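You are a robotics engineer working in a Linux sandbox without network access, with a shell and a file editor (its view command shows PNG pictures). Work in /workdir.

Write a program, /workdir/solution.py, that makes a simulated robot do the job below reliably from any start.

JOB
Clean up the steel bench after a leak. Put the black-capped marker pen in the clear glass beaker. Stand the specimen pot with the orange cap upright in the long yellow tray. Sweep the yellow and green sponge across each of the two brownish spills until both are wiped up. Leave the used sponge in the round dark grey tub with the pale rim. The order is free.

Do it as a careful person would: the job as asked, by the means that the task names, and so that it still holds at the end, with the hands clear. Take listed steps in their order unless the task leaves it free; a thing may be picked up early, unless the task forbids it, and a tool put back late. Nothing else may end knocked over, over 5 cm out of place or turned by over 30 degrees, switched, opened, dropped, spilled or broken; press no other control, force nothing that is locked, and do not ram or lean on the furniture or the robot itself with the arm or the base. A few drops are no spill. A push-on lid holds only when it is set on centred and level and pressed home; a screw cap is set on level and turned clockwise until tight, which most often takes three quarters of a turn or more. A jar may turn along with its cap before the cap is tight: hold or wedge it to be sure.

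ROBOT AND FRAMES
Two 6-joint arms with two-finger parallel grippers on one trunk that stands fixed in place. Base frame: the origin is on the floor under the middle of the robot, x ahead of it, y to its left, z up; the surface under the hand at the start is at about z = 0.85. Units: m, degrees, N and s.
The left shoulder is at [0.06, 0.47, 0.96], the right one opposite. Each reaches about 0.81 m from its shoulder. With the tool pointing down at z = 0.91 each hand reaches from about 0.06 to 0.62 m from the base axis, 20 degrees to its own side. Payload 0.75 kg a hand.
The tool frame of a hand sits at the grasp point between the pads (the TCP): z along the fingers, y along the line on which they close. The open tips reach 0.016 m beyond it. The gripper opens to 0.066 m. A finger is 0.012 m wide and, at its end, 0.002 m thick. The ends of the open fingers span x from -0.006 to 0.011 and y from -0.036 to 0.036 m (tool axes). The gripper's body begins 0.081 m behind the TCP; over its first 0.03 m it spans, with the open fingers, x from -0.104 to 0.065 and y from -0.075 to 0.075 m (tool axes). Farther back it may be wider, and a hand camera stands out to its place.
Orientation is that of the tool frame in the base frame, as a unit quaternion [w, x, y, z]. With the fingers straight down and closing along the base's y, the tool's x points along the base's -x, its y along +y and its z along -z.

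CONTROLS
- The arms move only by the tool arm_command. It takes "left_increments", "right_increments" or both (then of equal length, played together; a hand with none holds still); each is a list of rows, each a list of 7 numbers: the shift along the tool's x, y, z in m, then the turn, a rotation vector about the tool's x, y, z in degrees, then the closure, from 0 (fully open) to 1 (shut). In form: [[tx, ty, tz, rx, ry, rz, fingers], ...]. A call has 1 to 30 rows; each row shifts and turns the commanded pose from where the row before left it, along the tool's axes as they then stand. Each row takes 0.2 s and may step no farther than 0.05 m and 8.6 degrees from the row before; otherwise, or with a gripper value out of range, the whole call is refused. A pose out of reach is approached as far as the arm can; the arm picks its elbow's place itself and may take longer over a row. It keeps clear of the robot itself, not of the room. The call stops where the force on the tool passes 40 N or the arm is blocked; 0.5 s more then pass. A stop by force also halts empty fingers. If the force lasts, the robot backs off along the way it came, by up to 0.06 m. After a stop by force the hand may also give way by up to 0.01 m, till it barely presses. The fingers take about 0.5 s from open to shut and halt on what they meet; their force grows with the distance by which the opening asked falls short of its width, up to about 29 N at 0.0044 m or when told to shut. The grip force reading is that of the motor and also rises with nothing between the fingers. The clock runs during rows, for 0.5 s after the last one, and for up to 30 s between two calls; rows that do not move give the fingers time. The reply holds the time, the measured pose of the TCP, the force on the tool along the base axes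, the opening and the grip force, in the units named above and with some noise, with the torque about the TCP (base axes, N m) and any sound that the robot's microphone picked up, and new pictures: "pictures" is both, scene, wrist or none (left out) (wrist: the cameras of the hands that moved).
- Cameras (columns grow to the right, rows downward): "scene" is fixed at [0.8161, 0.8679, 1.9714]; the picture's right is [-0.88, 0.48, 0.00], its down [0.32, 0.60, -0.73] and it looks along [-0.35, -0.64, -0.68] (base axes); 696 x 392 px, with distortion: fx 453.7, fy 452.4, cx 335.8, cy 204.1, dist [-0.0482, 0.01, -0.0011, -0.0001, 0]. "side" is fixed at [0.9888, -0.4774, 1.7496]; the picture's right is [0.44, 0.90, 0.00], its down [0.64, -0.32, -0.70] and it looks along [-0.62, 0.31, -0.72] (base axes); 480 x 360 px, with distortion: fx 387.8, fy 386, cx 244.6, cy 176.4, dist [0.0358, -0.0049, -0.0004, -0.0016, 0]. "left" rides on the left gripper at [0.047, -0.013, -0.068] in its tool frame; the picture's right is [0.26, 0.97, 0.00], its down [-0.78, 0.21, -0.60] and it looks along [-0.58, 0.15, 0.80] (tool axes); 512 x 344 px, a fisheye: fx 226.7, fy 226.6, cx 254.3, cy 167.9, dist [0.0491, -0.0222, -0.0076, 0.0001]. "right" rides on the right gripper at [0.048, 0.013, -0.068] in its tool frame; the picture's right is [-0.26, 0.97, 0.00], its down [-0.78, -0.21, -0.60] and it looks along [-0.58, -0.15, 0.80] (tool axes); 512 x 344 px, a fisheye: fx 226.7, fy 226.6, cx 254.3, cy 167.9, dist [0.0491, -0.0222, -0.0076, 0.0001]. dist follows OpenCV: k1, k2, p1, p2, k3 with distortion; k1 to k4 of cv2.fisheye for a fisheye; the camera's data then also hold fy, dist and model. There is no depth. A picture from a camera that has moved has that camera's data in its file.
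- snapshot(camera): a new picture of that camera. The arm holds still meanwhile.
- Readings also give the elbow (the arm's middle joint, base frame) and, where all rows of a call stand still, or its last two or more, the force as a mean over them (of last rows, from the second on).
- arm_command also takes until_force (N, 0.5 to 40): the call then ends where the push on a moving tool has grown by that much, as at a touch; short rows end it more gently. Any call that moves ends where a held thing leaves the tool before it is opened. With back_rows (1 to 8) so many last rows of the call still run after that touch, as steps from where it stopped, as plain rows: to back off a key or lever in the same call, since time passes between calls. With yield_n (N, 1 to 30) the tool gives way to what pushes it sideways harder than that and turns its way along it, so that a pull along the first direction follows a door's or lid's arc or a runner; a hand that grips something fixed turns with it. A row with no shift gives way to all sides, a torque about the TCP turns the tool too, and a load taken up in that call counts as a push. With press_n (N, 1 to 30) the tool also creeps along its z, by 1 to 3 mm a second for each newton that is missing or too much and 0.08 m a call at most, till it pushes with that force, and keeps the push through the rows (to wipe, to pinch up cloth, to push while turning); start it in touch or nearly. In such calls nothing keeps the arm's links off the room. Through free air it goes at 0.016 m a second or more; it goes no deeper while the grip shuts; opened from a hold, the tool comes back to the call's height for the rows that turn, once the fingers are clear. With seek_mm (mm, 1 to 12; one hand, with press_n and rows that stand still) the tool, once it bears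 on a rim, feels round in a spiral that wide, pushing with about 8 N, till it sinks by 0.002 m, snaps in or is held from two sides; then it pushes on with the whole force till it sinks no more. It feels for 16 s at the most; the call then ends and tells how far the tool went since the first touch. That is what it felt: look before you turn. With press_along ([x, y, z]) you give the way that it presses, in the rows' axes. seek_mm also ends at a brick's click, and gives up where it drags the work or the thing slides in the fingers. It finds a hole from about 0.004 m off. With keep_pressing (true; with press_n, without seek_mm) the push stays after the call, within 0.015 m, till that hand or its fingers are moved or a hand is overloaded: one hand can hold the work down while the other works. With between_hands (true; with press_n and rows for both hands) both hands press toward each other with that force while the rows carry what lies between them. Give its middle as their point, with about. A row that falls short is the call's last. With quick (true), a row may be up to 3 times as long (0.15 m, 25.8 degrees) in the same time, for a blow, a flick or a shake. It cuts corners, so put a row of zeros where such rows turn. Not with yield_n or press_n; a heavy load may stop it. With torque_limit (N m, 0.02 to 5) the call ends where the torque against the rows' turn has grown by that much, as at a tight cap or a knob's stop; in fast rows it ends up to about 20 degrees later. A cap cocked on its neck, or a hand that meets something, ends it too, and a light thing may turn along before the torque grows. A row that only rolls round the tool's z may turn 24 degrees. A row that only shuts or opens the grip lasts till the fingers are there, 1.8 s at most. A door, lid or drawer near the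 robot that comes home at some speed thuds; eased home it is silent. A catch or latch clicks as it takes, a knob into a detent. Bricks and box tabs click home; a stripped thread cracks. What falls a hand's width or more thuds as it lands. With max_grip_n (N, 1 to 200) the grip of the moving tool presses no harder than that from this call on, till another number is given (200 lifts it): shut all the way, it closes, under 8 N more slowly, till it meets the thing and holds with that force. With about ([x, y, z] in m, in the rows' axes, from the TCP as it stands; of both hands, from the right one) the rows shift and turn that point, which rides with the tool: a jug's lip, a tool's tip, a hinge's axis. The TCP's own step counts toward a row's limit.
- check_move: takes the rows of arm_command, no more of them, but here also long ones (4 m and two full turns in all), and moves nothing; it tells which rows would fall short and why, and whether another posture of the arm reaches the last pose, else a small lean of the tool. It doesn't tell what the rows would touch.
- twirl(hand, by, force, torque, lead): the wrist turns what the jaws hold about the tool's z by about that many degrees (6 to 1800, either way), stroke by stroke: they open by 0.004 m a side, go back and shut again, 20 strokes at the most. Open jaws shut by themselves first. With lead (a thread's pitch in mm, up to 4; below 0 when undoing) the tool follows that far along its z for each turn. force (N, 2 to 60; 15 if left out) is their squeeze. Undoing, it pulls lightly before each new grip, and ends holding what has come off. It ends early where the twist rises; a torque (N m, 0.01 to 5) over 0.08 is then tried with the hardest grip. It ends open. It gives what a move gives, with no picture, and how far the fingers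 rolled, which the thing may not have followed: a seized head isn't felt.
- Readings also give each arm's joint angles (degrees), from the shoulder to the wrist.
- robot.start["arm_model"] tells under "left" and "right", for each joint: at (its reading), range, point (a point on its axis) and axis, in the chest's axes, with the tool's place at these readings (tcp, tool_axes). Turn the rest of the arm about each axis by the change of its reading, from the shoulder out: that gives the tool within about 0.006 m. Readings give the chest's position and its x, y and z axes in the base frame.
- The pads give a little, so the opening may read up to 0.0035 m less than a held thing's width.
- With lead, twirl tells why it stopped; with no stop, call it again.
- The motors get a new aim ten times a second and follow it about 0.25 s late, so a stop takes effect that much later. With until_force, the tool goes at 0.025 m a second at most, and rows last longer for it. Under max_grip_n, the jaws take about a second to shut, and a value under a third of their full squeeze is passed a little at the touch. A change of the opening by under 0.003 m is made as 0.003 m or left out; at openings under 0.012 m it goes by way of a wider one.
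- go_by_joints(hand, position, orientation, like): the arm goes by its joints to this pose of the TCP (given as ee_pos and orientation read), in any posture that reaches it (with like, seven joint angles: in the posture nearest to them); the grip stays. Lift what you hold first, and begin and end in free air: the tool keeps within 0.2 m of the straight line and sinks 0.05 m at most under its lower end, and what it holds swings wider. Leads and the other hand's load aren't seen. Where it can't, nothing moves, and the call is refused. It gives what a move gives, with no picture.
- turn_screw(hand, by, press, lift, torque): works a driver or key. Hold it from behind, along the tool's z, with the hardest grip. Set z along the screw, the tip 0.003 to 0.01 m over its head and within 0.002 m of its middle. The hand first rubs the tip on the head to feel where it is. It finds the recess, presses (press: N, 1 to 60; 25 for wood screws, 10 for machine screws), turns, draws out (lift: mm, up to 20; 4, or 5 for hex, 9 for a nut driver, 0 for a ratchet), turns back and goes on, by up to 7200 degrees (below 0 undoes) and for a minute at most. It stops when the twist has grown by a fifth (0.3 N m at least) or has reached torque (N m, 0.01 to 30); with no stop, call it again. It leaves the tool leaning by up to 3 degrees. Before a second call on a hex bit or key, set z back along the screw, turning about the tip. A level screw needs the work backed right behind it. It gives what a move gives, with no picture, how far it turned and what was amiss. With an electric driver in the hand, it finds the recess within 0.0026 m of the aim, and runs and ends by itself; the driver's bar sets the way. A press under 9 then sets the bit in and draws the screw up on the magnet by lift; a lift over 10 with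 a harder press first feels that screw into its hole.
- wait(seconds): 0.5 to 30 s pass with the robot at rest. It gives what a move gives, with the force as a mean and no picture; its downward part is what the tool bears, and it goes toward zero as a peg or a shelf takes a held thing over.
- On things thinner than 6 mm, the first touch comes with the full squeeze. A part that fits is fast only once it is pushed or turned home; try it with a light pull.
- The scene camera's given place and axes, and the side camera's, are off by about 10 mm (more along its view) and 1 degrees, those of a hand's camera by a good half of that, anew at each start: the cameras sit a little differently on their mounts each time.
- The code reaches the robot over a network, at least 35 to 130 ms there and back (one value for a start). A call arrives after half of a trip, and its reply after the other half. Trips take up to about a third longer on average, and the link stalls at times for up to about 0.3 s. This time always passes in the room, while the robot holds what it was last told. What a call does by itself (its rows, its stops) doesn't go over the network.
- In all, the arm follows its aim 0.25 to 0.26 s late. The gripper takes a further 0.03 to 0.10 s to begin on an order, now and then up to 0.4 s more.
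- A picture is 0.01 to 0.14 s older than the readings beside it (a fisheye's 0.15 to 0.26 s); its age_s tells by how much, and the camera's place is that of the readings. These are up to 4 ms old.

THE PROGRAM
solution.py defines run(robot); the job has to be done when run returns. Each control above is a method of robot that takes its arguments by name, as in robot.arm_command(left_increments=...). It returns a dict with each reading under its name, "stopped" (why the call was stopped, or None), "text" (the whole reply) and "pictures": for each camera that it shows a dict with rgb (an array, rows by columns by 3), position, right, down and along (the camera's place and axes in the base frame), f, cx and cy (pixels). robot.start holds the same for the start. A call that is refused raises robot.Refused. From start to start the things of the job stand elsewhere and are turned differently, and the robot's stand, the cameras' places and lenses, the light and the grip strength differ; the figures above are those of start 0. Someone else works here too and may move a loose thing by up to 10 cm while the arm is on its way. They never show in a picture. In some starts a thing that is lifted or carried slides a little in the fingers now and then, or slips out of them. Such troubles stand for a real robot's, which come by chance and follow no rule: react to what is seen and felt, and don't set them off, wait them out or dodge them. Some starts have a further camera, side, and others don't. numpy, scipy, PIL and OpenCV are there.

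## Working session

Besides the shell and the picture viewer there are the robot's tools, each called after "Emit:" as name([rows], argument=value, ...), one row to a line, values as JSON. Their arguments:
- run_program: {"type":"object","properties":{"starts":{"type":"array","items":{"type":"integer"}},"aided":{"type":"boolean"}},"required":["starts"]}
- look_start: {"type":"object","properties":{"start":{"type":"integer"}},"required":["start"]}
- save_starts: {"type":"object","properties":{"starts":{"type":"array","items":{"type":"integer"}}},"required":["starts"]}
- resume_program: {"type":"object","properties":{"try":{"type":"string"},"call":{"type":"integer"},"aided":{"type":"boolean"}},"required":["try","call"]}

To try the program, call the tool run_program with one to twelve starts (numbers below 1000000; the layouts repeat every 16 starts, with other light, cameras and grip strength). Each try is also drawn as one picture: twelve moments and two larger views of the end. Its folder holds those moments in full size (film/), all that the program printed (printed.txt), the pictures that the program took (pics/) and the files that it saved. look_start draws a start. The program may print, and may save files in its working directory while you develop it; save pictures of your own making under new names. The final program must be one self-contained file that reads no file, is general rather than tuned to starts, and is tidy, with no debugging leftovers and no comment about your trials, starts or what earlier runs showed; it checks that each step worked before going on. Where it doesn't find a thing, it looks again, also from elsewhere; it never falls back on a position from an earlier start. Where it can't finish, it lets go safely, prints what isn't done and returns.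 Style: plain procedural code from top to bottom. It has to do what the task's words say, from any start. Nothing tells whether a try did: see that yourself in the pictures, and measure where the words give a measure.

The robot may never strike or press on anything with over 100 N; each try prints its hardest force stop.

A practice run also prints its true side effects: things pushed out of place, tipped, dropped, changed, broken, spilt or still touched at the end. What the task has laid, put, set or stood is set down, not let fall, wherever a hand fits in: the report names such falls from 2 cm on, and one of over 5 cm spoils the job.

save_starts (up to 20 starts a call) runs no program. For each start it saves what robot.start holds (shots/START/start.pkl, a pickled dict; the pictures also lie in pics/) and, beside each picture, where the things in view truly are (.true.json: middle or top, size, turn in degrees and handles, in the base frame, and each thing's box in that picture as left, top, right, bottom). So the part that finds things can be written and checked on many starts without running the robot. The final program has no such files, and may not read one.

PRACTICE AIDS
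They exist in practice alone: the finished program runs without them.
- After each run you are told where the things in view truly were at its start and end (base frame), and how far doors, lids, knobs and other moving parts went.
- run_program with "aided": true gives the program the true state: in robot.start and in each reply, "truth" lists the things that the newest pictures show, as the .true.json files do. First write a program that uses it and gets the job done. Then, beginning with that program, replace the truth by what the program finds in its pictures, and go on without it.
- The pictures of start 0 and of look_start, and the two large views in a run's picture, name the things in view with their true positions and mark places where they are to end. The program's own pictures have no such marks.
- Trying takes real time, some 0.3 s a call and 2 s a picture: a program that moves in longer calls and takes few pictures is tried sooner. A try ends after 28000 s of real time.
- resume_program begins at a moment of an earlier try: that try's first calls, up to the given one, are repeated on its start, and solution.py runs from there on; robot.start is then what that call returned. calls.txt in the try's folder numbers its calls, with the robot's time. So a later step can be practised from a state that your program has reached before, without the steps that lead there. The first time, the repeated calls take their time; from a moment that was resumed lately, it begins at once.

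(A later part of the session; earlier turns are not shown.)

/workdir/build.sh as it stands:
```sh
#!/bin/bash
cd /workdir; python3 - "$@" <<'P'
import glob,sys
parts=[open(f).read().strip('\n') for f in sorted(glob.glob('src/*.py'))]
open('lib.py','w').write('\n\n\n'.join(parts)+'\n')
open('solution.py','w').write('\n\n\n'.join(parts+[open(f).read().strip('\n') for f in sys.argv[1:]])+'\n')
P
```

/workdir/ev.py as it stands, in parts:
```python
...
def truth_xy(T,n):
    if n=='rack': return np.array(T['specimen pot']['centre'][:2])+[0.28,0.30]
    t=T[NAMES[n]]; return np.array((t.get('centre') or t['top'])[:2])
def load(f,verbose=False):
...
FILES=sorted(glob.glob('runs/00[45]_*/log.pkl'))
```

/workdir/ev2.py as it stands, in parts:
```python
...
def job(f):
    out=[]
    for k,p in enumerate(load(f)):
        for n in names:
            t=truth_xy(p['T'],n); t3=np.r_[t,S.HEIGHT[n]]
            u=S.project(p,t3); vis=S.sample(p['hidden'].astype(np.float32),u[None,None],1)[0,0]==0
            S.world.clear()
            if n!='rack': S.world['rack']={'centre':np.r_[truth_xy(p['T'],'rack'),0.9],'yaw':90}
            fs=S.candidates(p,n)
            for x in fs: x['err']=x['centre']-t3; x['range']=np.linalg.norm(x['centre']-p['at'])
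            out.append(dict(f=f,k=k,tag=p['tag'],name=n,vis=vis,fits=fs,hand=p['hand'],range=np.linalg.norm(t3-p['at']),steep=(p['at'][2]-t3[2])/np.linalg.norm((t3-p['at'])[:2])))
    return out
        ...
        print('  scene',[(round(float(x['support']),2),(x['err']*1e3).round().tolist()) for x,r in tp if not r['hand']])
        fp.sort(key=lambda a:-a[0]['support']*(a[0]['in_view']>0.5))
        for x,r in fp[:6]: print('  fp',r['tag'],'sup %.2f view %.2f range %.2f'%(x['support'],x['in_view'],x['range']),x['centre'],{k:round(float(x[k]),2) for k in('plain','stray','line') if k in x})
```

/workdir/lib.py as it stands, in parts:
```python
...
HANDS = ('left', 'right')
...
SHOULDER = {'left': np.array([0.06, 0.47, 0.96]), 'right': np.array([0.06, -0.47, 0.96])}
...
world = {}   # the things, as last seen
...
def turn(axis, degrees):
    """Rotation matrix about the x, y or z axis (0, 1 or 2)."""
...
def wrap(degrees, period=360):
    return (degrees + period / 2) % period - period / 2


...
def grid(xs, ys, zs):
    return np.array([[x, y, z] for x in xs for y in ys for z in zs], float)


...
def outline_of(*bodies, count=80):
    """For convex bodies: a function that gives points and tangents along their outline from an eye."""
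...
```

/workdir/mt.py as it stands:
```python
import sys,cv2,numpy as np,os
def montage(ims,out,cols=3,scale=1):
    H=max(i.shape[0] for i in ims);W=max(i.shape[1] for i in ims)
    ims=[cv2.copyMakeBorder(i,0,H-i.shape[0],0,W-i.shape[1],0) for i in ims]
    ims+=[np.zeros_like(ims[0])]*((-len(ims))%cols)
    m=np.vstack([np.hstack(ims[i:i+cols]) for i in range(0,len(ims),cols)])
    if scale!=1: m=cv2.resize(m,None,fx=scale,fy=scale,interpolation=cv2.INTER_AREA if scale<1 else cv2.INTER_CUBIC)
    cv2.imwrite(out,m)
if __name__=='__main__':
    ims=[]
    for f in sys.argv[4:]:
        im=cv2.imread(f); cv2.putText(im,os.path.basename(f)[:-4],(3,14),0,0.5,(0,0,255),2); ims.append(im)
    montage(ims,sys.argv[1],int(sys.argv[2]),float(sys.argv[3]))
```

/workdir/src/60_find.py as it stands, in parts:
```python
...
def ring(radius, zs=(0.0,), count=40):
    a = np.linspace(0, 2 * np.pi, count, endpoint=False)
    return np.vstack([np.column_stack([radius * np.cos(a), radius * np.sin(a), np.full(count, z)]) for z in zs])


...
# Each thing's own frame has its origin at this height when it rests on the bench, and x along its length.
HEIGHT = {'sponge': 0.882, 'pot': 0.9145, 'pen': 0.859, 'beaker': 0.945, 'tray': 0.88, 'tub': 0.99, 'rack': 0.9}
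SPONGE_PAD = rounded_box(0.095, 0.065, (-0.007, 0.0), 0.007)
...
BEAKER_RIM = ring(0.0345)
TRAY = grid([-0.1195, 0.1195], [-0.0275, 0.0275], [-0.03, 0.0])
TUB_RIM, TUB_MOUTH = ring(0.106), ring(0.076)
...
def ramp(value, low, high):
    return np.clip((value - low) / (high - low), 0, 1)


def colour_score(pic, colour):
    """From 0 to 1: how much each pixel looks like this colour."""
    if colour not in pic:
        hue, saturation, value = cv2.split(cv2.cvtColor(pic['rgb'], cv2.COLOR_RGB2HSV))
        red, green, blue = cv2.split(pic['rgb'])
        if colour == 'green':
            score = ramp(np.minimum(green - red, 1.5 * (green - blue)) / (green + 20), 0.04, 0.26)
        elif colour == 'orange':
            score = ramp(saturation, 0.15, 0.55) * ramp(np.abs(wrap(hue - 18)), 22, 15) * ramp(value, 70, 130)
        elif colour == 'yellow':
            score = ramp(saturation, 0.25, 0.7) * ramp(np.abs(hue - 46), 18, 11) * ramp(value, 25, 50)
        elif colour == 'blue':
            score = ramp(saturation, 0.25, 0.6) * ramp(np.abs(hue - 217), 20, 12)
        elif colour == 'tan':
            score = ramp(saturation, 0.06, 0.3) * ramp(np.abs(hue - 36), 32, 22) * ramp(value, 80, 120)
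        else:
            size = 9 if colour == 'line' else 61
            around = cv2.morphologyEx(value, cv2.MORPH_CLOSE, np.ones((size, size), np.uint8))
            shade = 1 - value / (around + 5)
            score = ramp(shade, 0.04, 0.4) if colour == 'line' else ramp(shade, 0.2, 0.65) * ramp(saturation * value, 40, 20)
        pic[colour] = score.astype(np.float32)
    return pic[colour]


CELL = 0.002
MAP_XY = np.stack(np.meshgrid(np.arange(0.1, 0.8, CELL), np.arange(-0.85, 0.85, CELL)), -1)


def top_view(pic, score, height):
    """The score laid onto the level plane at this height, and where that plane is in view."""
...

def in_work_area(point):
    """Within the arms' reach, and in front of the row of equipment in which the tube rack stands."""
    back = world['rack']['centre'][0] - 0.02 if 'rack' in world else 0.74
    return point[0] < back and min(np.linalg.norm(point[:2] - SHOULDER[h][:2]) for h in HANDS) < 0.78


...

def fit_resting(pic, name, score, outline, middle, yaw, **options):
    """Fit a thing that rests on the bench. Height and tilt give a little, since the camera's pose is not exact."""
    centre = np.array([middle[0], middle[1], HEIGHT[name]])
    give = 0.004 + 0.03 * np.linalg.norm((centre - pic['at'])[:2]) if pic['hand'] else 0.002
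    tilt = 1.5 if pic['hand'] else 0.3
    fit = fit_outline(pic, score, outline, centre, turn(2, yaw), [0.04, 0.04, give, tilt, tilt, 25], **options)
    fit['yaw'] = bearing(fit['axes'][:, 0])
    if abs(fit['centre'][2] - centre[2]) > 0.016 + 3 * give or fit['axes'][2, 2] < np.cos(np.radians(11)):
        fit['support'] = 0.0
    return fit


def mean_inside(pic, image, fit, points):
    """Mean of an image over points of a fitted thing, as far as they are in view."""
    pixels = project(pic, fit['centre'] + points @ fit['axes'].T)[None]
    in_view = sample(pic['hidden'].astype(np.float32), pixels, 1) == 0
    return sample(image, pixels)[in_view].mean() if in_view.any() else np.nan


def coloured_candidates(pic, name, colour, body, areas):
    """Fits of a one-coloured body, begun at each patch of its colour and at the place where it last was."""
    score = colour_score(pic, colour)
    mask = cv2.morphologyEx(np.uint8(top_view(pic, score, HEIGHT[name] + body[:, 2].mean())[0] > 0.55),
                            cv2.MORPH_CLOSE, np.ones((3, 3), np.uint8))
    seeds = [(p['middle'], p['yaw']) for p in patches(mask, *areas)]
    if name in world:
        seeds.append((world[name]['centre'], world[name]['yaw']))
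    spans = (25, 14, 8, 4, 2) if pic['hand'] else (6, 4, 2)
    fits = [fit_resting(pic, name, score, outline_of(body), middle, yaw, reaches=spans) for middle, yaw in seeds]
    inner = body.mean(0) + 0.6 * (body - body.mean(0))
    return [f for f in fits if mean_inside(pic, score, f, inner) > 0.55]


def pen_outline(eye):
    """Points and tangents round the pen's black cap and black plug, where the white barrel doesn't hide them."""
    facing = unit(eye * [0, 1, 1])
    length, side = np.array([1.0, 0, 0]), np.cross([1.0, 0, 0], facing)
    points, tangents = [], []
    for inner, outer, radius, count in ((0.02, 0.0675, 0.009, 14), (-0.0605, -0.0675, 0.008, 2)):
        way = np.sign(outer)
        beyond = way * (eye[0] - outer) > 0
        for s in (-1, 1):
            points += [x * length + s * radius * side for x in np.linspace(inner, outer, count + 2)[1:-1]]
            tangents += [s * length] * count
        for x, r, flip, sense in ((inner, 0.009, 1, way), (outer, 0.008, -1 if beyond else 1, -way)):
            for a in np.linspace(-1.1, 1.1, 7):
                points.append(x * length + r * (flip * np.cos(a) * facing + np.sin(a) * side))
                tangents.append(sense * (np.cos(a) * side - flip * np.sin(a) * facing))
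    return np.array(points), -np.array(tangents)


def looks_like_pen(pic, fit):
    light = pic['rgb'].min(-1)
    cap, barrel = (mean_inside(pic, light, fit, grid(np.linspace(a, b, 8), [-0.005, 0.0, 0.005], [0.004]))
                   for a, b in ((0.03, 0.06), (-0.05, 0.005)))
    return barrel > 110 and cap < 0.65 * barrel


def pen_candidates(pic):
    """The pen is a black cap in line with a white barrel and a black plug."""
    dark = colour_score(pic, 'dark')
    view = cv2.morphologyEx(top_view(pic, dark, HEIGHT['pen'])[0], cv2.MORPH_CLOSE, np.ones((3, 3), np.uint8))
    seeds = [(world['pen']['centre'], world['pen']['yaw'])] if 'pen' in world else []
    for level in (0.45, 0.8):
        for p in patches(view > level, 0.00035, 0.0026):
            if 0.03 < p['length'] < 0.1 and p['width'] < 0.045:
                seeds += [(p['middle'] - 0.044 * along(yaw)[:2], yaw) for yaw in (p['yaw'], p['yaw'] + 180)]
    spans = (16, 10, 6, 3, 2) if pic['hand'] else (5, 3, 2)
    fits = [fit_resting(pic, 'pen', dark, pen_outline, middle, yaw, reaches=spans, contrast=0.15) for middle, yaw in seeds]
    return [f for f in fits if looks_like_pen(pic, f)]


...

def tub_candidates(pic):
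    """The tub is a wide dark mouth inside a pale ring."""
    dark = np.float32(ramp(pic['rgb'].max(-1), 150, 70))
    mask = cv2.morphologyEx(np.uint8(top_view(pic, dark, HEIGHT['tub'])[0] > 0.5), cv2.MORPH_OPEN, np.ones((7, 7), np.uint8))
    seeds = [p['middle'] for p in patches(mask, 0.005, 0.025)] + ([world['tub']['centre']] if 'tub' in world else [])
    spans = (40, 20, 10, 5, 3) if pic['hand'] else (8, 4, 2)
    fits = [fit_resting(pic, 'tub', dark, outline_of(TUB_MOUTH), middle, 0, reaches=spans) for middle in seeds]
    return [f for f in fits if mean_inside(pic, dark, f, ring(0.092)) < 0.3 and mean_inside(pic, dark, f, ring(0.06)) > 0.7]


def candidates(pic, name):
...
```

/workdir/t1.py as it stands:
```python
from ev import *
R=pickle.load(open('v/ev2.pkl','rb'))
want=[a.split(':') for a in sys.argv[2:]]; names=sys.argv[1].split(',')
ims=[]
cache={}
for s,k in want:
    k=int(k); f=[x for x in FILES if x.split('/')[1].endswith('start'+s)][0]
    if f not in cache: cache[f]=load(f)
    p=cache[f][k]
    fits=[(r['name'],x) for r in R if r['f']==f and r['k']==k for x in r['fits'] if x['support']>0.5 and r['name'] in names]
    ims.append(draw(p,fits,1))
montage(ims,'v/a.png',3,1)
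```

View /workdir/v/a.png

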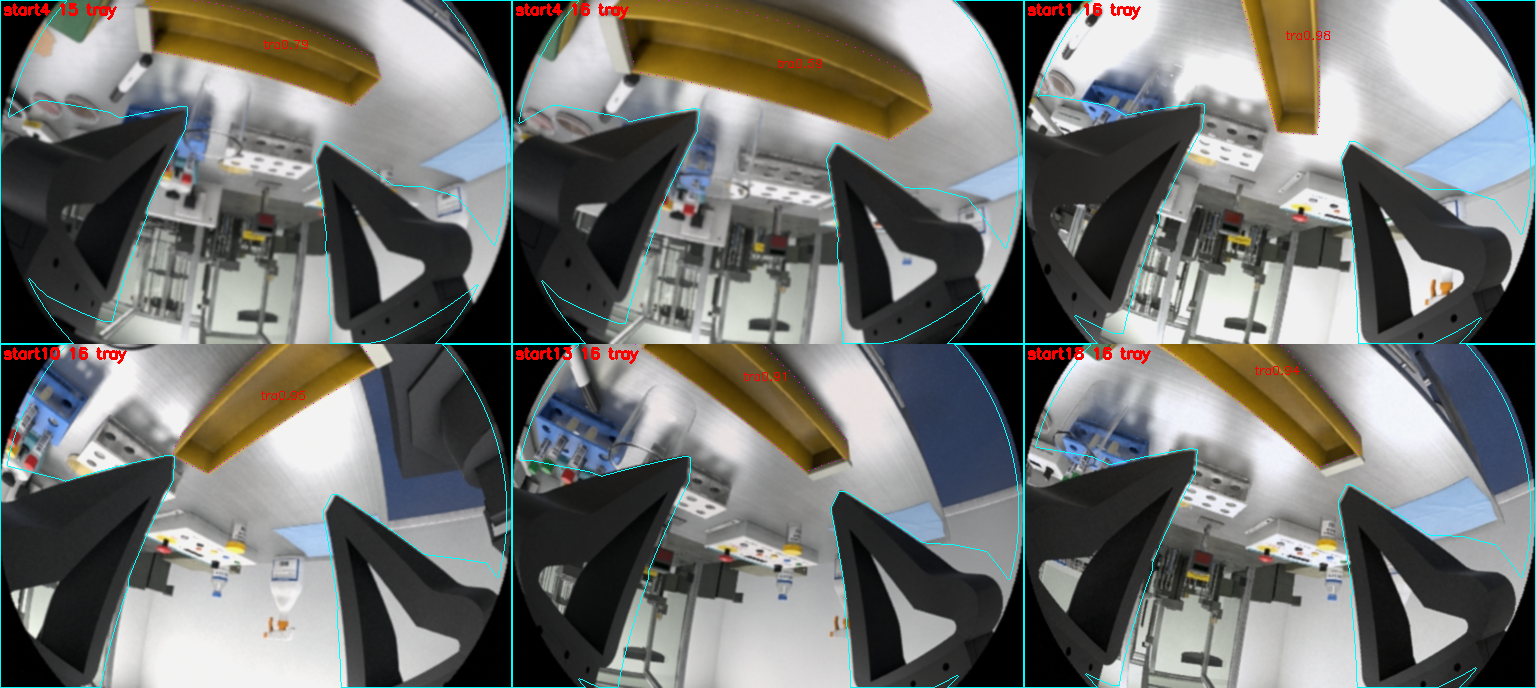

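```bash
cd /workdir; python3 - <<'P'
s=open('src/60_find.py').read()
s=s.replace("TRAY = grid([-0.1195, 0.1195], [-0.0275, 0.0275], [-0.03, 0.0])","TRAY = grid([-0.117, 0.117], [-0.0275, 0.0275], [-0.036, 0.0])").replace("'tray': 0.88,","'tray': 0.886,")
s=s.replace("score = ramp(saturation, 0.15, 0.55) * ramp(np.abs(wrap(hue - 18)), 22, 15) * ramp(value, 70, 130)","score = ramp(saturation, 0.12, 0.48) * ramp(np.abs(wrap(hue - 22)), 22, 15) * ramp(value, 70, 130)")
a=s.index("def in_work_area"); b=s.index("def fit_resting")
s=s[:a]+'''def in_work_area(points):
    """Within the arms' reach, and in front of the row of equipment in which the tube rack stands."""
    back = world['rack']['centre'][0] - 0.02 if 'rack' in world else 0.74
    nearest = np.min([np.linalg.norm(points[..., :2] - SHOULDER[h][:2], axis=-1) for h in HANDS], 0)
    return (points[..., 0] < back) & (nearest < 0.78)


def patches(mask, smallest, largest):
    """Connected patches of a top view with an area (m2) in this range: their points, middle and long direction."""
    count, labels, stats, _ = cv2.connectedComponentsWithStats(mask.astype(np.uint8))
    found = []
    for i in sorted(range(1, count), key=lambda i: -stats[i, 4]):
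        if smallest < stats[i, 4] * CELL ** 2 < largest:
            points = MAP_XY[labels == i]
            middle, size, angle = cv2.minAreaRect(points.astype(np.float32))
            found.append({'points': points, 'middle': np.array(middle), 'yaw': angle + 90 * (size[1] > size[0])})
    return found[:8]


def matches(view, template, yaws, count):
    """The places and turns at which a template, given as a function of x and y, fits a top view best."""
    offsets = CELL * np.stack(np.meshgrid(np.arange(-40, 41), np.arange(-40, 41)), -1)
    fits = []
    for yaw in yaws:
        weights = np.float32(template(*np.moveaxis(offsets @ turn(2, yaw)[:2, :2], -1, 0)))
        fits.append(cv2.filter2D(view, -1, weights / np.abs(weights).sum()))
    best, found = np.max(fits, 0) * in_work_area(MAP_XY), []
    while len(found) < count and best.max() > 0.02:
        peak = np.unravel_index(best.argmax(), best.shape)
        found.append((MAP_XY[peak], yaws[np.argmax([f[peak] for f in fits])]))
        best[np.linalg.norm(MAP_XY - MAP_XY[peak], axis=-1) < 0.025] = 0
    return found


def between(value, low, high):
    return 1.0 * ((value > low) & (value < high))


'''+s[b:]
a=s.index("def coloured_candidates"); b=s.index("def pen_outline")
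s=s[:a]+'''def last_place(name):
    return [(world[name]['centre'], world[name]['yaw'])] if name in world else []


def coloured_candidates(pic, name, colour, body, areas):
    """Fits of a one-coloured body, begun at each patch of its colour and at the place where it last was."""
    score = colour_score(pic, colour)
    view = top_view(pic, score, HEIGHT[name] + body[:, 2].mean())[0]
    mask = cv2.morphologyEx(np.uint8(view > 0.55), cv2.MORPH_CLOSE, np.ones((3, 3), np.uint8))
    seeds = [(p['middle'], p['yaw']) for p in patches(mask, *areas)] + last_place(name)
    if name == 'pot':
        seeds += matches(view, lambda x, y: (np.hypot(x, y) < 0.019) - 0.5 * between(np.hypot(x, y), 0.027, 0.035), [0], 3)
    spans = (25, 14, 8, 4, 2) if pic['hand'] else (6, 4, 2)
    fits = [fit_resting(pic, name, score, outline_of(body), middle, yaw, reaches=spans) for middle, yaw in seeds]
    inner = body.mean(0) + 0.6 * (body - body.mean(0))
    return [f for f in fits if mean_inside(pic, score, f, inner) > 0.5]


'''+s[b:]
a=s.index("def pen_candidates"); b=s.index("def tub_candidates")
s=s[:a]+'''def pen_template(x, y):
    core, flanks = np.abs(y) < 0.007, between(np.abs(y), 0.014, 0.021)
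    return (between(x, 0.02, 0.066) + between(x, -0.07, -0.06)) * (core - flanks) - 0.4 * between(x, -0.056, 0.016) * core


def pen_candidates(pic):
    """The pen is a black cap in line with a white barrel and a black plug."""
    dark = colour_score(pic, 'dark')
    seeds = matches(top_view(pic, dark, HEIGHT['pen'])[0], pen_template, range(0, 360, 12), 6) + last_place('pen')
    spans = (14, 9, 6, 3, 2) if pic['hand'] else (4, 3, 2)
    fits = [fit_resting(pic, 'pen', dark, pen_outline, middle, yaw, reaches=spans, contrast=0.15) for middle, yaw in seeds]
    return [f for f in fits if looks_like_pen(pic, f)]


def beaker_template(x, y):
    off = np.abs(np.hypot(x, y) - 0.0345)
    return 3 * (off < 0.002) - between(off, 0.005, 0.011)


def beaker_candidates(pic):
    """Of the glass only the rim shows well: a thin dark ring with the plain bench behind it."""
    line = colour_score(pic, 'line')
    seeds = matches(top_view(pic, line, HEIGHT['beaker'])[0], beaker_template, [0], 4) + last_place('beaker')
    fits = [fit_resting(pic, 'beaker', line, outline_of(BEAKER_RIM), middle, 0, reaches=(7, 4, 2), line=True)
            for middle, _ in seeds]
    plain = np.float32(pic['rgb'].min(-1) > np.maximum(0.85 * pic['rgb'].max(-1), 70))
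    for fit in fits:
        fit['plain'] = mean_inside(pic, plain, fit, np.vstack([ring(0.012), ring(0.024)]))
        fit['stray'] = mean_inside(pic, line, fit, np.vstack([ring(0.028), ring(0.041)]))
        fit['line'] = mean_inside(pic, line, fit, BEAKER_RIM)
    return fits


'''+s[b:]
s=s.replace("""[p['middle'] for p in patches(mask, 0.005, 0.025)] + ([world['tub']['centre']] if 'tub' in world else [])""","""[(p['middle'], 0) for p in patches(mask, 0.005, 0.025)] + last_place('tub')""").replace("middle, 0, reaches=spans) for middle in seeds]","middle, 0, reaches=spans) for middle, _ in seeds]")
s=s.replace("score = ramp(shade, 0.04, 0.4) if colour == 'line' else","score = ramp(shade, 0.04, 0.4) * ramp(value, 20, 50) if colour == 'line' else")
open('src/60_find.py','w').write(s)
s=open('ev2.py').read()
s=s.replace("fs=S.candidates(p,n)","fs=[x for x in S.candidates(p,n) if n=='rack' or S.in_work_area(x['centre'])]")
s=s.replace("(a[0]['in_view']>0.5)","(a[0]['in_view']>0.85)")
s+="""        if n=='beaker':
            for k in('plain','stray','line'): print(k,np.nanpercentile([x[k] for x in near],[0,10,25,50,75,90,100]))
"""
open('ev2.py','w').write(s)
P
./build.sh; time python3 ev2.py pot tray pen beaker | cut -c1-220
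```

```text
== pot tp 71 miss 1 ['start18 24 pot']
  tp support pct [0.25  0.955 0.975 0.988 1.   ] 45  err xy/z mm [ 5.8   17.066 32.942] [-11.623  -5.077   0.685   3.753  11.341]
  scene [(1.0, [6.0, -15.0, -0.0]), (1.0, [-24.0, 8.0, -0.0]), (0.97, [7.0, -23.0, 1.0]), (1.0, [21.0, 7.0, -0.0]), (1.0, [13.0, -12.0, 0.0])]
  fp start18 6 scene sup 0.84 view 1.00 range 1.53 [ 0.511 -0.058  0.914] {}
  fp start10 15 beaker sup 0.82 view 1.00 range 0.40 [ 0.352 -0.098  0.899] {}
  fp start10 14 beaker sup 0.81 view 1.00 range 0.41 [ 0.352 -0.087  0.916] {}
  fp start10 14 beaker sup 0.81 view 1.00 range 0.41 [ 0.352 -0.086  0.916] {}
  fp start10 15 beaker sup 0.81 view 1.00 range 0.40 [ 0.352 -0.098  0.899] {}
  fp start13 24 pot sup 0.81 view 1.00 range 0.36 [0.377 0.264 0.957] {}
== tray tp 75 miss 3 ['start4 8 sponge', 'start18 14 beaker', 'start6 13 beaker']
  tp support pct [0.706 0.826 0.876 0.915 0.969] 49  err xy/z mm [ 9.19  19.794 25.353] [-14.529  -9.065  -1.611   7.437  18.339]
  scene [(1.0, [5.0, -5.0, -2.0]), (0.9, [1.0, -14.0, -1.0]), (0.89, [-24.0, 13.0, 1.0]), (0.85, [10.0, -32.0, -3.0]), (0.94, [18.0, -2.0, -1.0]), (0.95, [10.0, -18.0, 0.0])]
  fp start10 8 sponge sup 0.49 view 0.51 range 0.35 [0.391 0.416 0.892] {}
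  fp start10 9 sponge sup 0.80 view 0.19 range 0.33 [0.415 0.4   0.904] {}
  fp start10 10 pen sup 0.44 view 0.76 range 0.49 [0.396 0.486 0.896] {}
== pen tp 73 miss 13 ['start1 10 pen', 'start10 18 pot', 'start13 5 survey', 'start13 7 sponge', 'start13 8 sponge', 'start13 9 sponge', 'start13 10 pen', 'start13 16 tray', 'start6 7 sponge', 'start6 8 sponge', 'start6 
  tp support pct [0.255 0.55  0.667 0.883 0.933] 56  err xy/z mm [ 7.696 19.958 45.609] [-13.107  -7.752   1.295  10.727  27.01 ]
  scene [(1.0, [8.0, -8.0, 0.0]), (0.95, [0.0, -15.0, 0.0])]
  fp start1 5 survey sup 0.89 view 0.88 range 0.40 [0.548 0.081 0.855] {}
  fp start1 4 survey sup 0.75 view 1.00 range 0.48 [0.525 0.094 0.86 ] {}
  fp start1 4 survey sup 0.75 view 1.00 range 0.51 [0.533 0.075 0.844] {}
  fp start1 23 survey sup 0.75 view 1.00 range 0.42 [0.55  0.075 0.866] {}
  fp start1 4 survey sup 0.73 view 1.00 range 0.49 [0.526 0.091 0.857] {}
  fp start4 13 beaker sup 0.72 view 1.00 range 0.43 [0.648 0.037 0.854] {}
== beaker tp 64 miss 2 ['start4 5 survey', 'start1 2 survey']
  tp support pct [0.713 0.803 0.825 0.902 0.938] 39  err xy/z mm [ 4.867 12.691 64.539] [-10.052  -7.138   0.235   8.374  13.825]
  scene [(0.96, [5.0, -5.0, -0.0]), (0.96, [-17.0, 2.0, -0.0]), (0.9, [9.0, -34.0, -0.0]), (0.99, [17.0, 5.0, -0.0]), (0.68, [9.0, -18.0, -0.0])]
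  fp start18 14 beaker sup 0.93 view 0.86 range 0.64 [ 0.146 -0.203  0.946] {'plain': 0.0, 'stray': 0.39, 'line': 0.45}
  fp start1 6 scene sup 0.93 view 1.00 range 1.53 [ 0.518 -0.049  0.945] {'plain': 0.12, 'stray': 0.47, 'line': 0.63}
  fp start10 13 beaker sup 0.89 view 1.00 range 0.45 [ 0.445 -0.093  0.943] {'plain': 0.58, 'stray': 0.51, 'line': 0.84}
  fp start10 13 beaker sup 0.86 view 1.00 range 0.44 [ 0.44  -0.085  0.958] {'plain': 0.55, 'stray': 0.48, 'line': 0.7}
  fp start18 6 scene sup 0.85 view 1.00 range 1.61 [ 0.396 -0.182  0.945] {'plain': 0.11, 'stray': 0.33, 'line': 0.21}
  fp start6 6 scene sup 0.82 view 1.00 range 1.66 [0.293 0.438 0.945] {'plain': 0.0, 'stray': 0.26, 'line': 0.4}
plain [0.067 0.283 0.887 1.    1.    1.    1.   ]
stray [0.009 0.016 0.036 0.062 0.09  0.149 0.242]
line [0.383 0.521 0.585 0.763 0.901 0.924 0.939]
real	2m8.910s
user	3m49.004s
sys	0m8.341s
```

```bash
cd /workdir; python3 t1.py pen 13:5 13:7 13:1 6:7 6:5 6:1 13:2 13:21 13:11; python3 - <<'P'
from ev import *
ims=[]
for f,ks in((FILES[3],(5,7,1)),(FILES[5],(7,5,1))):
    P=load(f)
    for k in ks: ims.append(cv2.cvtColor((S.colour_score(P[k],'dark')*255).astype(np.uint8),cv2.COLOR_GRAY2BGR))
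a=cv2.imread('v/a.png'); montage(ims,'v/b.png',3,1); b=cv2.imread('v/b.png'); cv2.imwrite('v/a.png',np.vstack([a[:688],b]))
P
```

```text
(no output)
```

View /workdir/v/a.png

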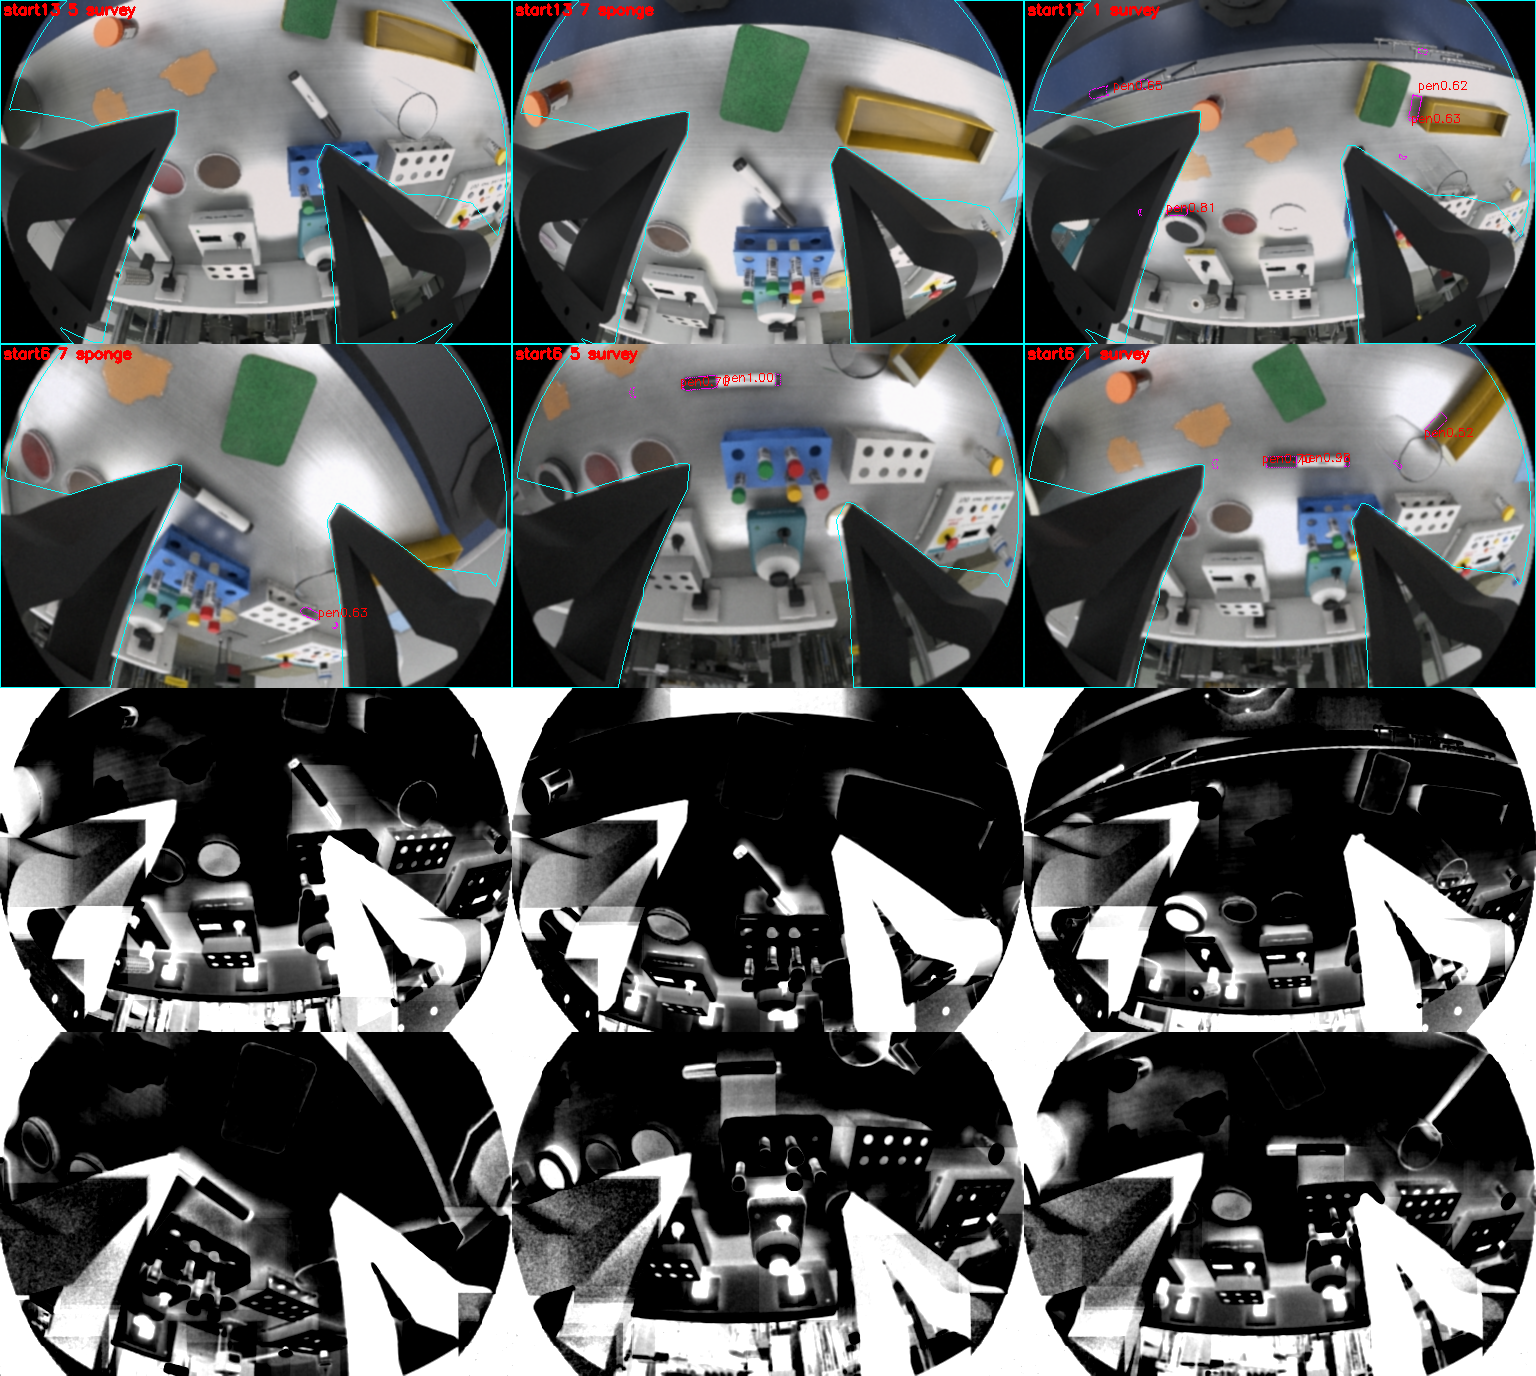

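```bash
cd /workdir; python3 - <<'P'
s=open('src/60_find.py').read()
a=s.index("        else:\n            size = 9"); b=s.index("        pic[colour] = score")
s=s[:a]+'''        elif colour == 'dark':
            score = np.log(150 / (value + 15))
        else:
            around = cv2.morphologyEx(value, cv2.MORPH_CLOSE, np.ones((9, 9), np.uint8))
            score = ramp(1 - value / (around + 5), 0.04, 0.4) * ramp(value, 20, 50)
'''+s[b:]
a=s.index("def pen_template"); b=s.index("def pen_candidates")
s=s[:a]+'''def pen_template(x, y):
    core, flanks = between(y, -0.007, 0.007), between(np.abs(y), 0.013, 0.021)
    cap, barrel, plug = between(x, 0.02, 0.064), between(x, -0.056, 0.016), between(x, -0.072, -0.06)
    parts = ((cap * core, 1.5), (cap * flanks, -0.8), (barrel * core, -1.4), (barrel * flanks, 0.7),
             (plug * core, 0.4), (plug * flanks, -0.4))
    return sum(weight * part / part.sum() for part, weight in parts)


'''+s[b:]
s=s.replace("seeds = matches(top_view(pic, dark, HEIGHT['pen'])[0], pen_template","view, in_view = top_view(pic, dark, HEIGHT['pen'])\n    seeds = matches(view, pen_template").replace("view, in_view = top_view(pic, dark, HEIGHT['pen'])\n    seeds = matches(view, pen","seeds = matches(top_view(pic, dark, HEIGHT['pen'])[0], pen")
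s=s.replace("reaches=spans, contrast=0.15) for middle, yaw in seeds]","reaches=spans, contrast=0.18) for middle, yaw in seeds]")
open('src/60_find.py','w').write(s)
P
./build.sh; time python3 ev2.py pen | cut -c1-260;  python3 t1.py pen 13:5 13:7 13:10 10:11 10:12 1:12 18:11 18:12 1:11
```

```text
== pen tp 72 miss 12 ['start4 14 beaker', 'start1 10 pen', 'start1 13 beaker', 'start1 15 beaker', 'start10 18 pot', 'start10 24 pot', 'start13 7 sponge', 'start13 8 sponge', 'start6 9 sponge', 'start6 10 pen', 'start6 13 beaker', 'start6 16 pot']
  tp support pct [0.595 0.742 0.867 0.896 0.918] 52  err xy/z mm [ 6.465 18.084 38.278] [-22.664  -8.79    0.778   6.992  28.604]
  scene []
  fp start1 23 survey sup 0.75 view 1.00 range 0.42 [0.549 0.074 0.867] {}
  fp start1 23 survey sup 0.73 view 1.00 range 0.42 [0.549 0.075 0.866] {}
  fp start1 6 scene sup 0.72 view 1.00 range 1.62 [ 0.553 -0.09   0.859] {}
  fp start13 2 survey sup 0.72 view 1.00 range 0.43 [0.367 0.587 0.901] {}
  fp start1 1 survey sup 0.70 view 1.00 range 0.51 [0.584 0.07  0.822] {}
  fp start1 4 survey sup 0.70 view 1.00 range 0.49 [0.525 0.092 0.858] {}
real	1m23.431s
user	2m21.307s
sys	0m6.245s
```

View /workdir/v/a.png

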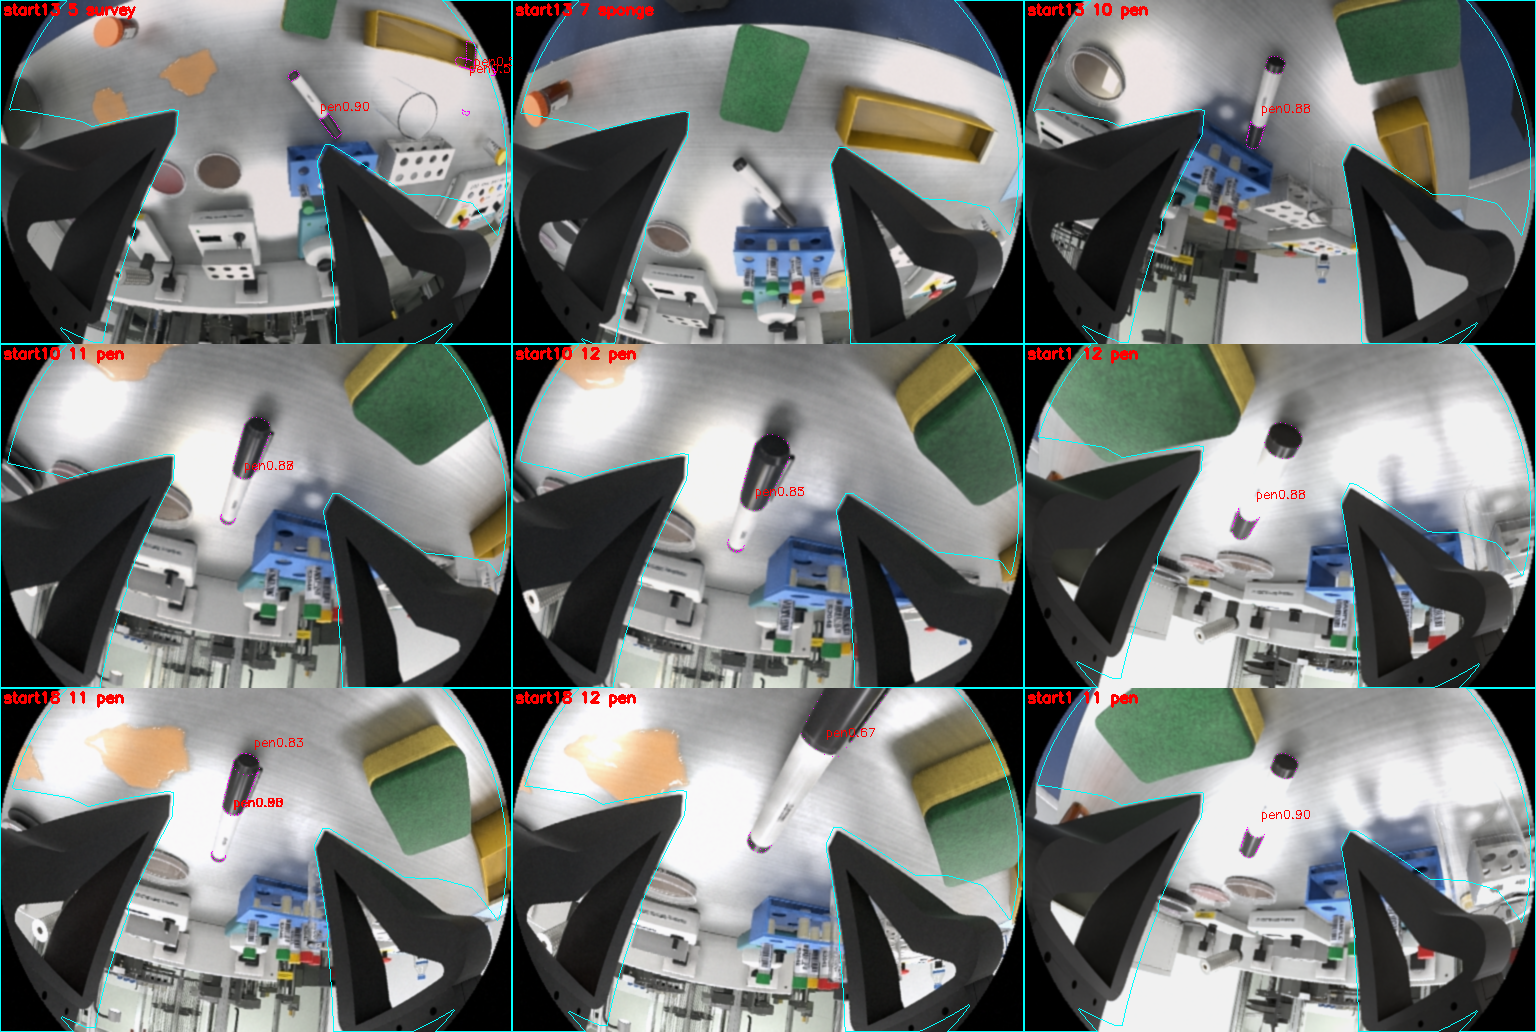

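```bash
cd /workdir; python3 - <<'P'
s=open('src/60_find.py').read()
a=s.index("def matches("); b=s.index("def between")
s=s[:a]+'''def peaks(match, count):
    """The cells of a top view's highest peaks within the work area."""
    match, found = match * in_work_area(MAP_XY), []
    while len(found) < count and match.max() > 0.02:
        found.append(np.unravel_index(match.argmax(), match.shape))
        match[np.linalg.norm(MAP_XY - MAP_XY[found[-1]], axis=-1) < 0.025] = 0
    return found


def mean_over(view, window):
    """A top view averaged over a window, which is given on OFFSETS."""
    return cv2.filter2D(view, -1, np.float32(window) / window.sum())


def mean_over_ring(view, inner, outer):
    radius = np.linalg.norm(OFFSETS, axis=-1)
    return mean_over(view, (radius >= inner) & (radius < outer))


'''+s[s.index("def fit_resting"):]
s=s.replace("np.arange(-0.85, 0.85, CELL)), -1)\n","np.arange(-0.85, 0.85, CELL)), -1)\nOFFSETS = CELL * np.stack(np.meshgrid(np.arange(-24, 25), np.arange(-24, 25)), -1)\n")
s=s.replace("seeds += matches(view, lambda x, y: (np.hypot(x, y) < 0.019) - 0.5 * between(np.hypot(x, y), 0.027, 0.035), [0], 3)",
"seeds += [(MAP_XY[cell], 0) for cell in peaks(mean_over_ring(view, 0, 0.019) - 0.7 * mean_over_ring(view, 0.027, 0.035), 3)]")
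a=s.index("def pen_template"); b=s.index("def pen_candidates")
s=s[:a]+'''def pen_match(view, yaw):
    """At each place: how far a bar is darker than both its flanks and than a light bar in line with it."""
    bar = mean_over(view, (np.abs(OFFSETS @ turn(2, yaw)[:2, :2]) < [0.017, 0.006]).all(-1))

    def at(x, y):
        return np.roll(bar, tuple(np.int32(np.round(turn(2, yaw)[:2, :2] @ [-x, -y] / CELL))), (1, 0))

    cap, barrel = at(0.042, 0), np.maximum(at(-0.003, 0), at(-0.04, 0))
    match = np.minimum(cap - np.maximum(at(0.042, -0.02), at(0.042, 0.02)), 0.5 * (cap - barrel))
    return match + np.minimum(np.minimum(at(-0.02, -0.02), at(-0.02, 0.02)) - barrel, 0.4)


'''+s[b:]
s=s.replace("""    seeds = matches(top_view(pic, dark, HEIGHT['pen'])[0], pen_template, range(0, 360, 12), 6) + last_place('pen')
""","""    view = top_view(pic, dark, HEIGHT['pen'])[0]
    match = np.array([pen_match(view, yaw) for yaw in range(0, 360, 10)])
    seeds = [(MAP_XY[cell], 10 * match[:, cell[0], cell[1]].argmax()) for cell in peaks(match.max(0), 4)] + last_place('pen')
""")
a=s.index("def beaker_template"); b=s.index("def beaker_candidates")
s=s[:a]+s[b:]
a=s.index("    seeds = matches(top_view(pic, line"); b=s.index("def tub_candidates")
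s=s[:a]+'''    view = top_view(pic, line, HEIGHT['beaker'])[0]
    match = 2 * mean_over_ring(view, 0.0325, 0.0365) - mean_over_ring(view, 0.023, 0.029) - mean_over_ring(view, 0.04, 0.046)
    seeds = [(MAP_XY[cell], 0) for cell in peaks(match, 4)] + last_place('beaker')
    fits = [fit_resting(pic, 'beaker', line, outline_of(BEAKER_RIM), middle, 0, reaches=(7, 4, 2), line=True)
            for middle, _ in seeds]
    return [f for f in fits if mean_inside(pic, line, f, np.vstack([ring(0.028), ring(0.041)]))
            < 0.35 * mean_inside(pic, line, f, BEAKER_RIM)]


'''+s[b:]
open('src/60_find.py','w').write(s)
s=open('ev2.py').read(); s=s[:s.index("        if n=='beaker':")]; open('ev2.py','w').write(s)
P
./build.sh; time python3 ev2.py pen beaker pot | cut -c1-260
```

```text
== pen tp 76 miss 8 ['start1 9 sponge', 'start1 13 beaker', 'start10 18 pot', 'start10 22 survey', 'start10 24 pot', 'start13 7 sponge', 'start13 8 sponge', 'start6 16 pot']
  tp support pct [0.    0.291 0.423 0.85  0.918] 53  err xy/z mm [ 7.072 20.518 48.152] [-15.506 -12.151  -0.189   8.079  19.231]
  scene [(1.0, [8.0, -8.0, 0.0]), (0.93, [0.0, -14.0, 0.0]), (0.98, [-20.0, 6.0, 1.0]), (0.85, [6.0, -28.0, -1.0]), (1.0, [19.0, 5.0, -1.0])]
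  fp start1 23 survey sup 0.75 view 1.00 range 0.42 [0.547 0.074 0.867] {}
  fp start1 23 survey sup 0.75 view 1.00 range 0.42 [0.548 0.074 0.867] {}
  fp start1 23 survey sup 0.75 view 1.00 range 0.42 [0.548 0.074 0.867] {}
  fp start1 4 survey sup 0.73 view 1.00 range 0.48 [0.525 0.094 0.861] {}
  fp start1 1 survey sup 0.70 view 1.00 range 0.54 [ 0.287 -0.271  0.834] {}
  fp start13 2 survey sup 0.68 view 1.00 range 0.46 [0.371 0.614 0.875] {}
== beaker tp 50 miss 4 ['start4 5 survey', 'start4 7 sponge', 'start1 2 survey', 'start18 2 survey']
  tp support pct [0.75  0.821 0.844 0.911 0.938] 36  err xy/z mm [ 5.087 11.619 18.728] [-10.052  -6.578  -0.258   7.055  13.201]
  scene [(0.96, [5.0, -5.0, -0.0]), (0.9, [9.0, -34.0, -0.0])]
  fp start13 21 survey sup 0.72 view 1.00 range 0.46 [ 0.565 -0.043  0.928] {}
  fp start1 21 survey sup 0.71 view 1.00 range 0.44 [ 0.561 -0.043  0.93 ] {}
  fp start10 23 survey sup 0.61 view 1.00 range 0.31 [ 0.475 -0.043  0.924] {}
  fp start6 19 survey sup 0.61 view 1.00 range 0.32 [ 0.448 -0.224  0.964] {}
  fp start13 22 survey sup 0.60 view 1.00 range 0.27 [ 0.549 -0.146  0.957] {}
  fp start13 1 survey sup 0.59 view 1.00 range 0.42 [0.565 0.116 0.93 ] {}
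== pot tp 71 miss 1 ['start18 24 pot']
  tp support pct [0.25  0.955 0.975 0.988 1.   ] 45  err xy/z mm [ 5.8   17.066 32.942] [-11.623  -5.077   0.685   3.753  11.341]
  scene [(1.0, [6.0, -15.0, -0.0]), (1.0, [-24.0, 8.0, -0.0]), (0.97, [7.0, -23.0, 1.0]), (1.0, [21.0, 7.0, -0.0]), (1.0, [13.0, -12.0, 0.0])]
  fp start18 6 scene sup 0.84 view 1.00 range 1.53 [ 0.511 -0.058  0.914] {}
  fp start10 15 beaker sup 0.82 view 1.00 range 0.40 [ 0.352 -0.098  0.899] {}
  fp start10 14 beaker sup 0.81 view 1.00 range 0.41 [ 0.352 -0.087  0.916] {}
  fp start10 14 beaker sup 0.81 view 1.00 range 0.41 [ 0.352 -0.086  0.916] {}
  fp start10 15 beaker sup 0.81 view 1.00 range 0.40 [ 0.352 -0.098  0.899] {}
  fp start13 24 pot sup 0.81 view 1.00 range 0.36 [0.377 0.264 0.957] {}
real	1m59.525s
user	3m36.987s
sys	0m3.596s
```

```bash
cd /workdir; cat > t4.py <<'P'
from ev import *
P=load(FILES[3]); p=P[7]; print(p['tag'],p['T']['marker pen'])
S.world['rack']={'centre':np.r_[truth_xy(p['T'],'rack'),0.9],'yaw':90}
dark=S.colour_score(p,'dark'); view=S.top_view(p,dark,0.859)[0]
m=np.array([S.pen_match(view,y) for y in range(0,360,10)])
for c in S.peaks(m.max(0),4):
    y=10*m[:,c[0],c[1]].argmax(); f=S.fit_resting(p,'pen',dark,S.pen_outline,S.MAP_XY[c],y,reaches=(14,9,6,3,2),contrast=0.18)
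    print(S.MAP_XY[c],y,m.max(0)[c],f['centre'],f['yaw'],f['support'],S.looks_like_pen(p,f))
    f=S.fit_resting(p,'pen',dark,S.pen_outline,S.MAP_XY[c],y,reaches=(6,4,3,2),contrast=0.18)
    print('   ',f['centre'],f['yaw'],f['support'],S.looks_like_pen(p,f))
P
python3 t4.py
```

```text
start13 7 sponge {'name': 'marker pen', 'centre': [0.523, 0.294, 0.859], 'size': [0.135, 0.02, 0.018], 'yaw': 35.0, 'tilt': 0, 'foot_top_z': [0.85, 0.868]}
[0.318 0.31 ] 250 0.71482 [0.306 0.307 0.863] -90.62948016613369 0.3333333333333333 False
    [0.306 0.309 0.859] -90.57942769429994 0.31666666666666665 False
[0.322 0.204] 120 0.6686399 [0.306 0.193 0.854] 90.46037080720151 0.45 False
    [0.306 0.198 0.854] 90.507227904992 0.43333333333333335 False
[ 0.362 -0.052] 100 0.6522029 [ 0.349 -0.009  0.881] 86.61446217945931 0.6904761904761905 False
    [ 0.349 -0.011  0.879] 86.6791487729363 0.7142857142857143 False
[0.324 0.256] 120 0.6367285 [0.306 0.255 0.866] 90.57152182838463 0.3 False
    [0.306 0.259 0.862] 90.37756824648028 0.2833333333333333 False
```

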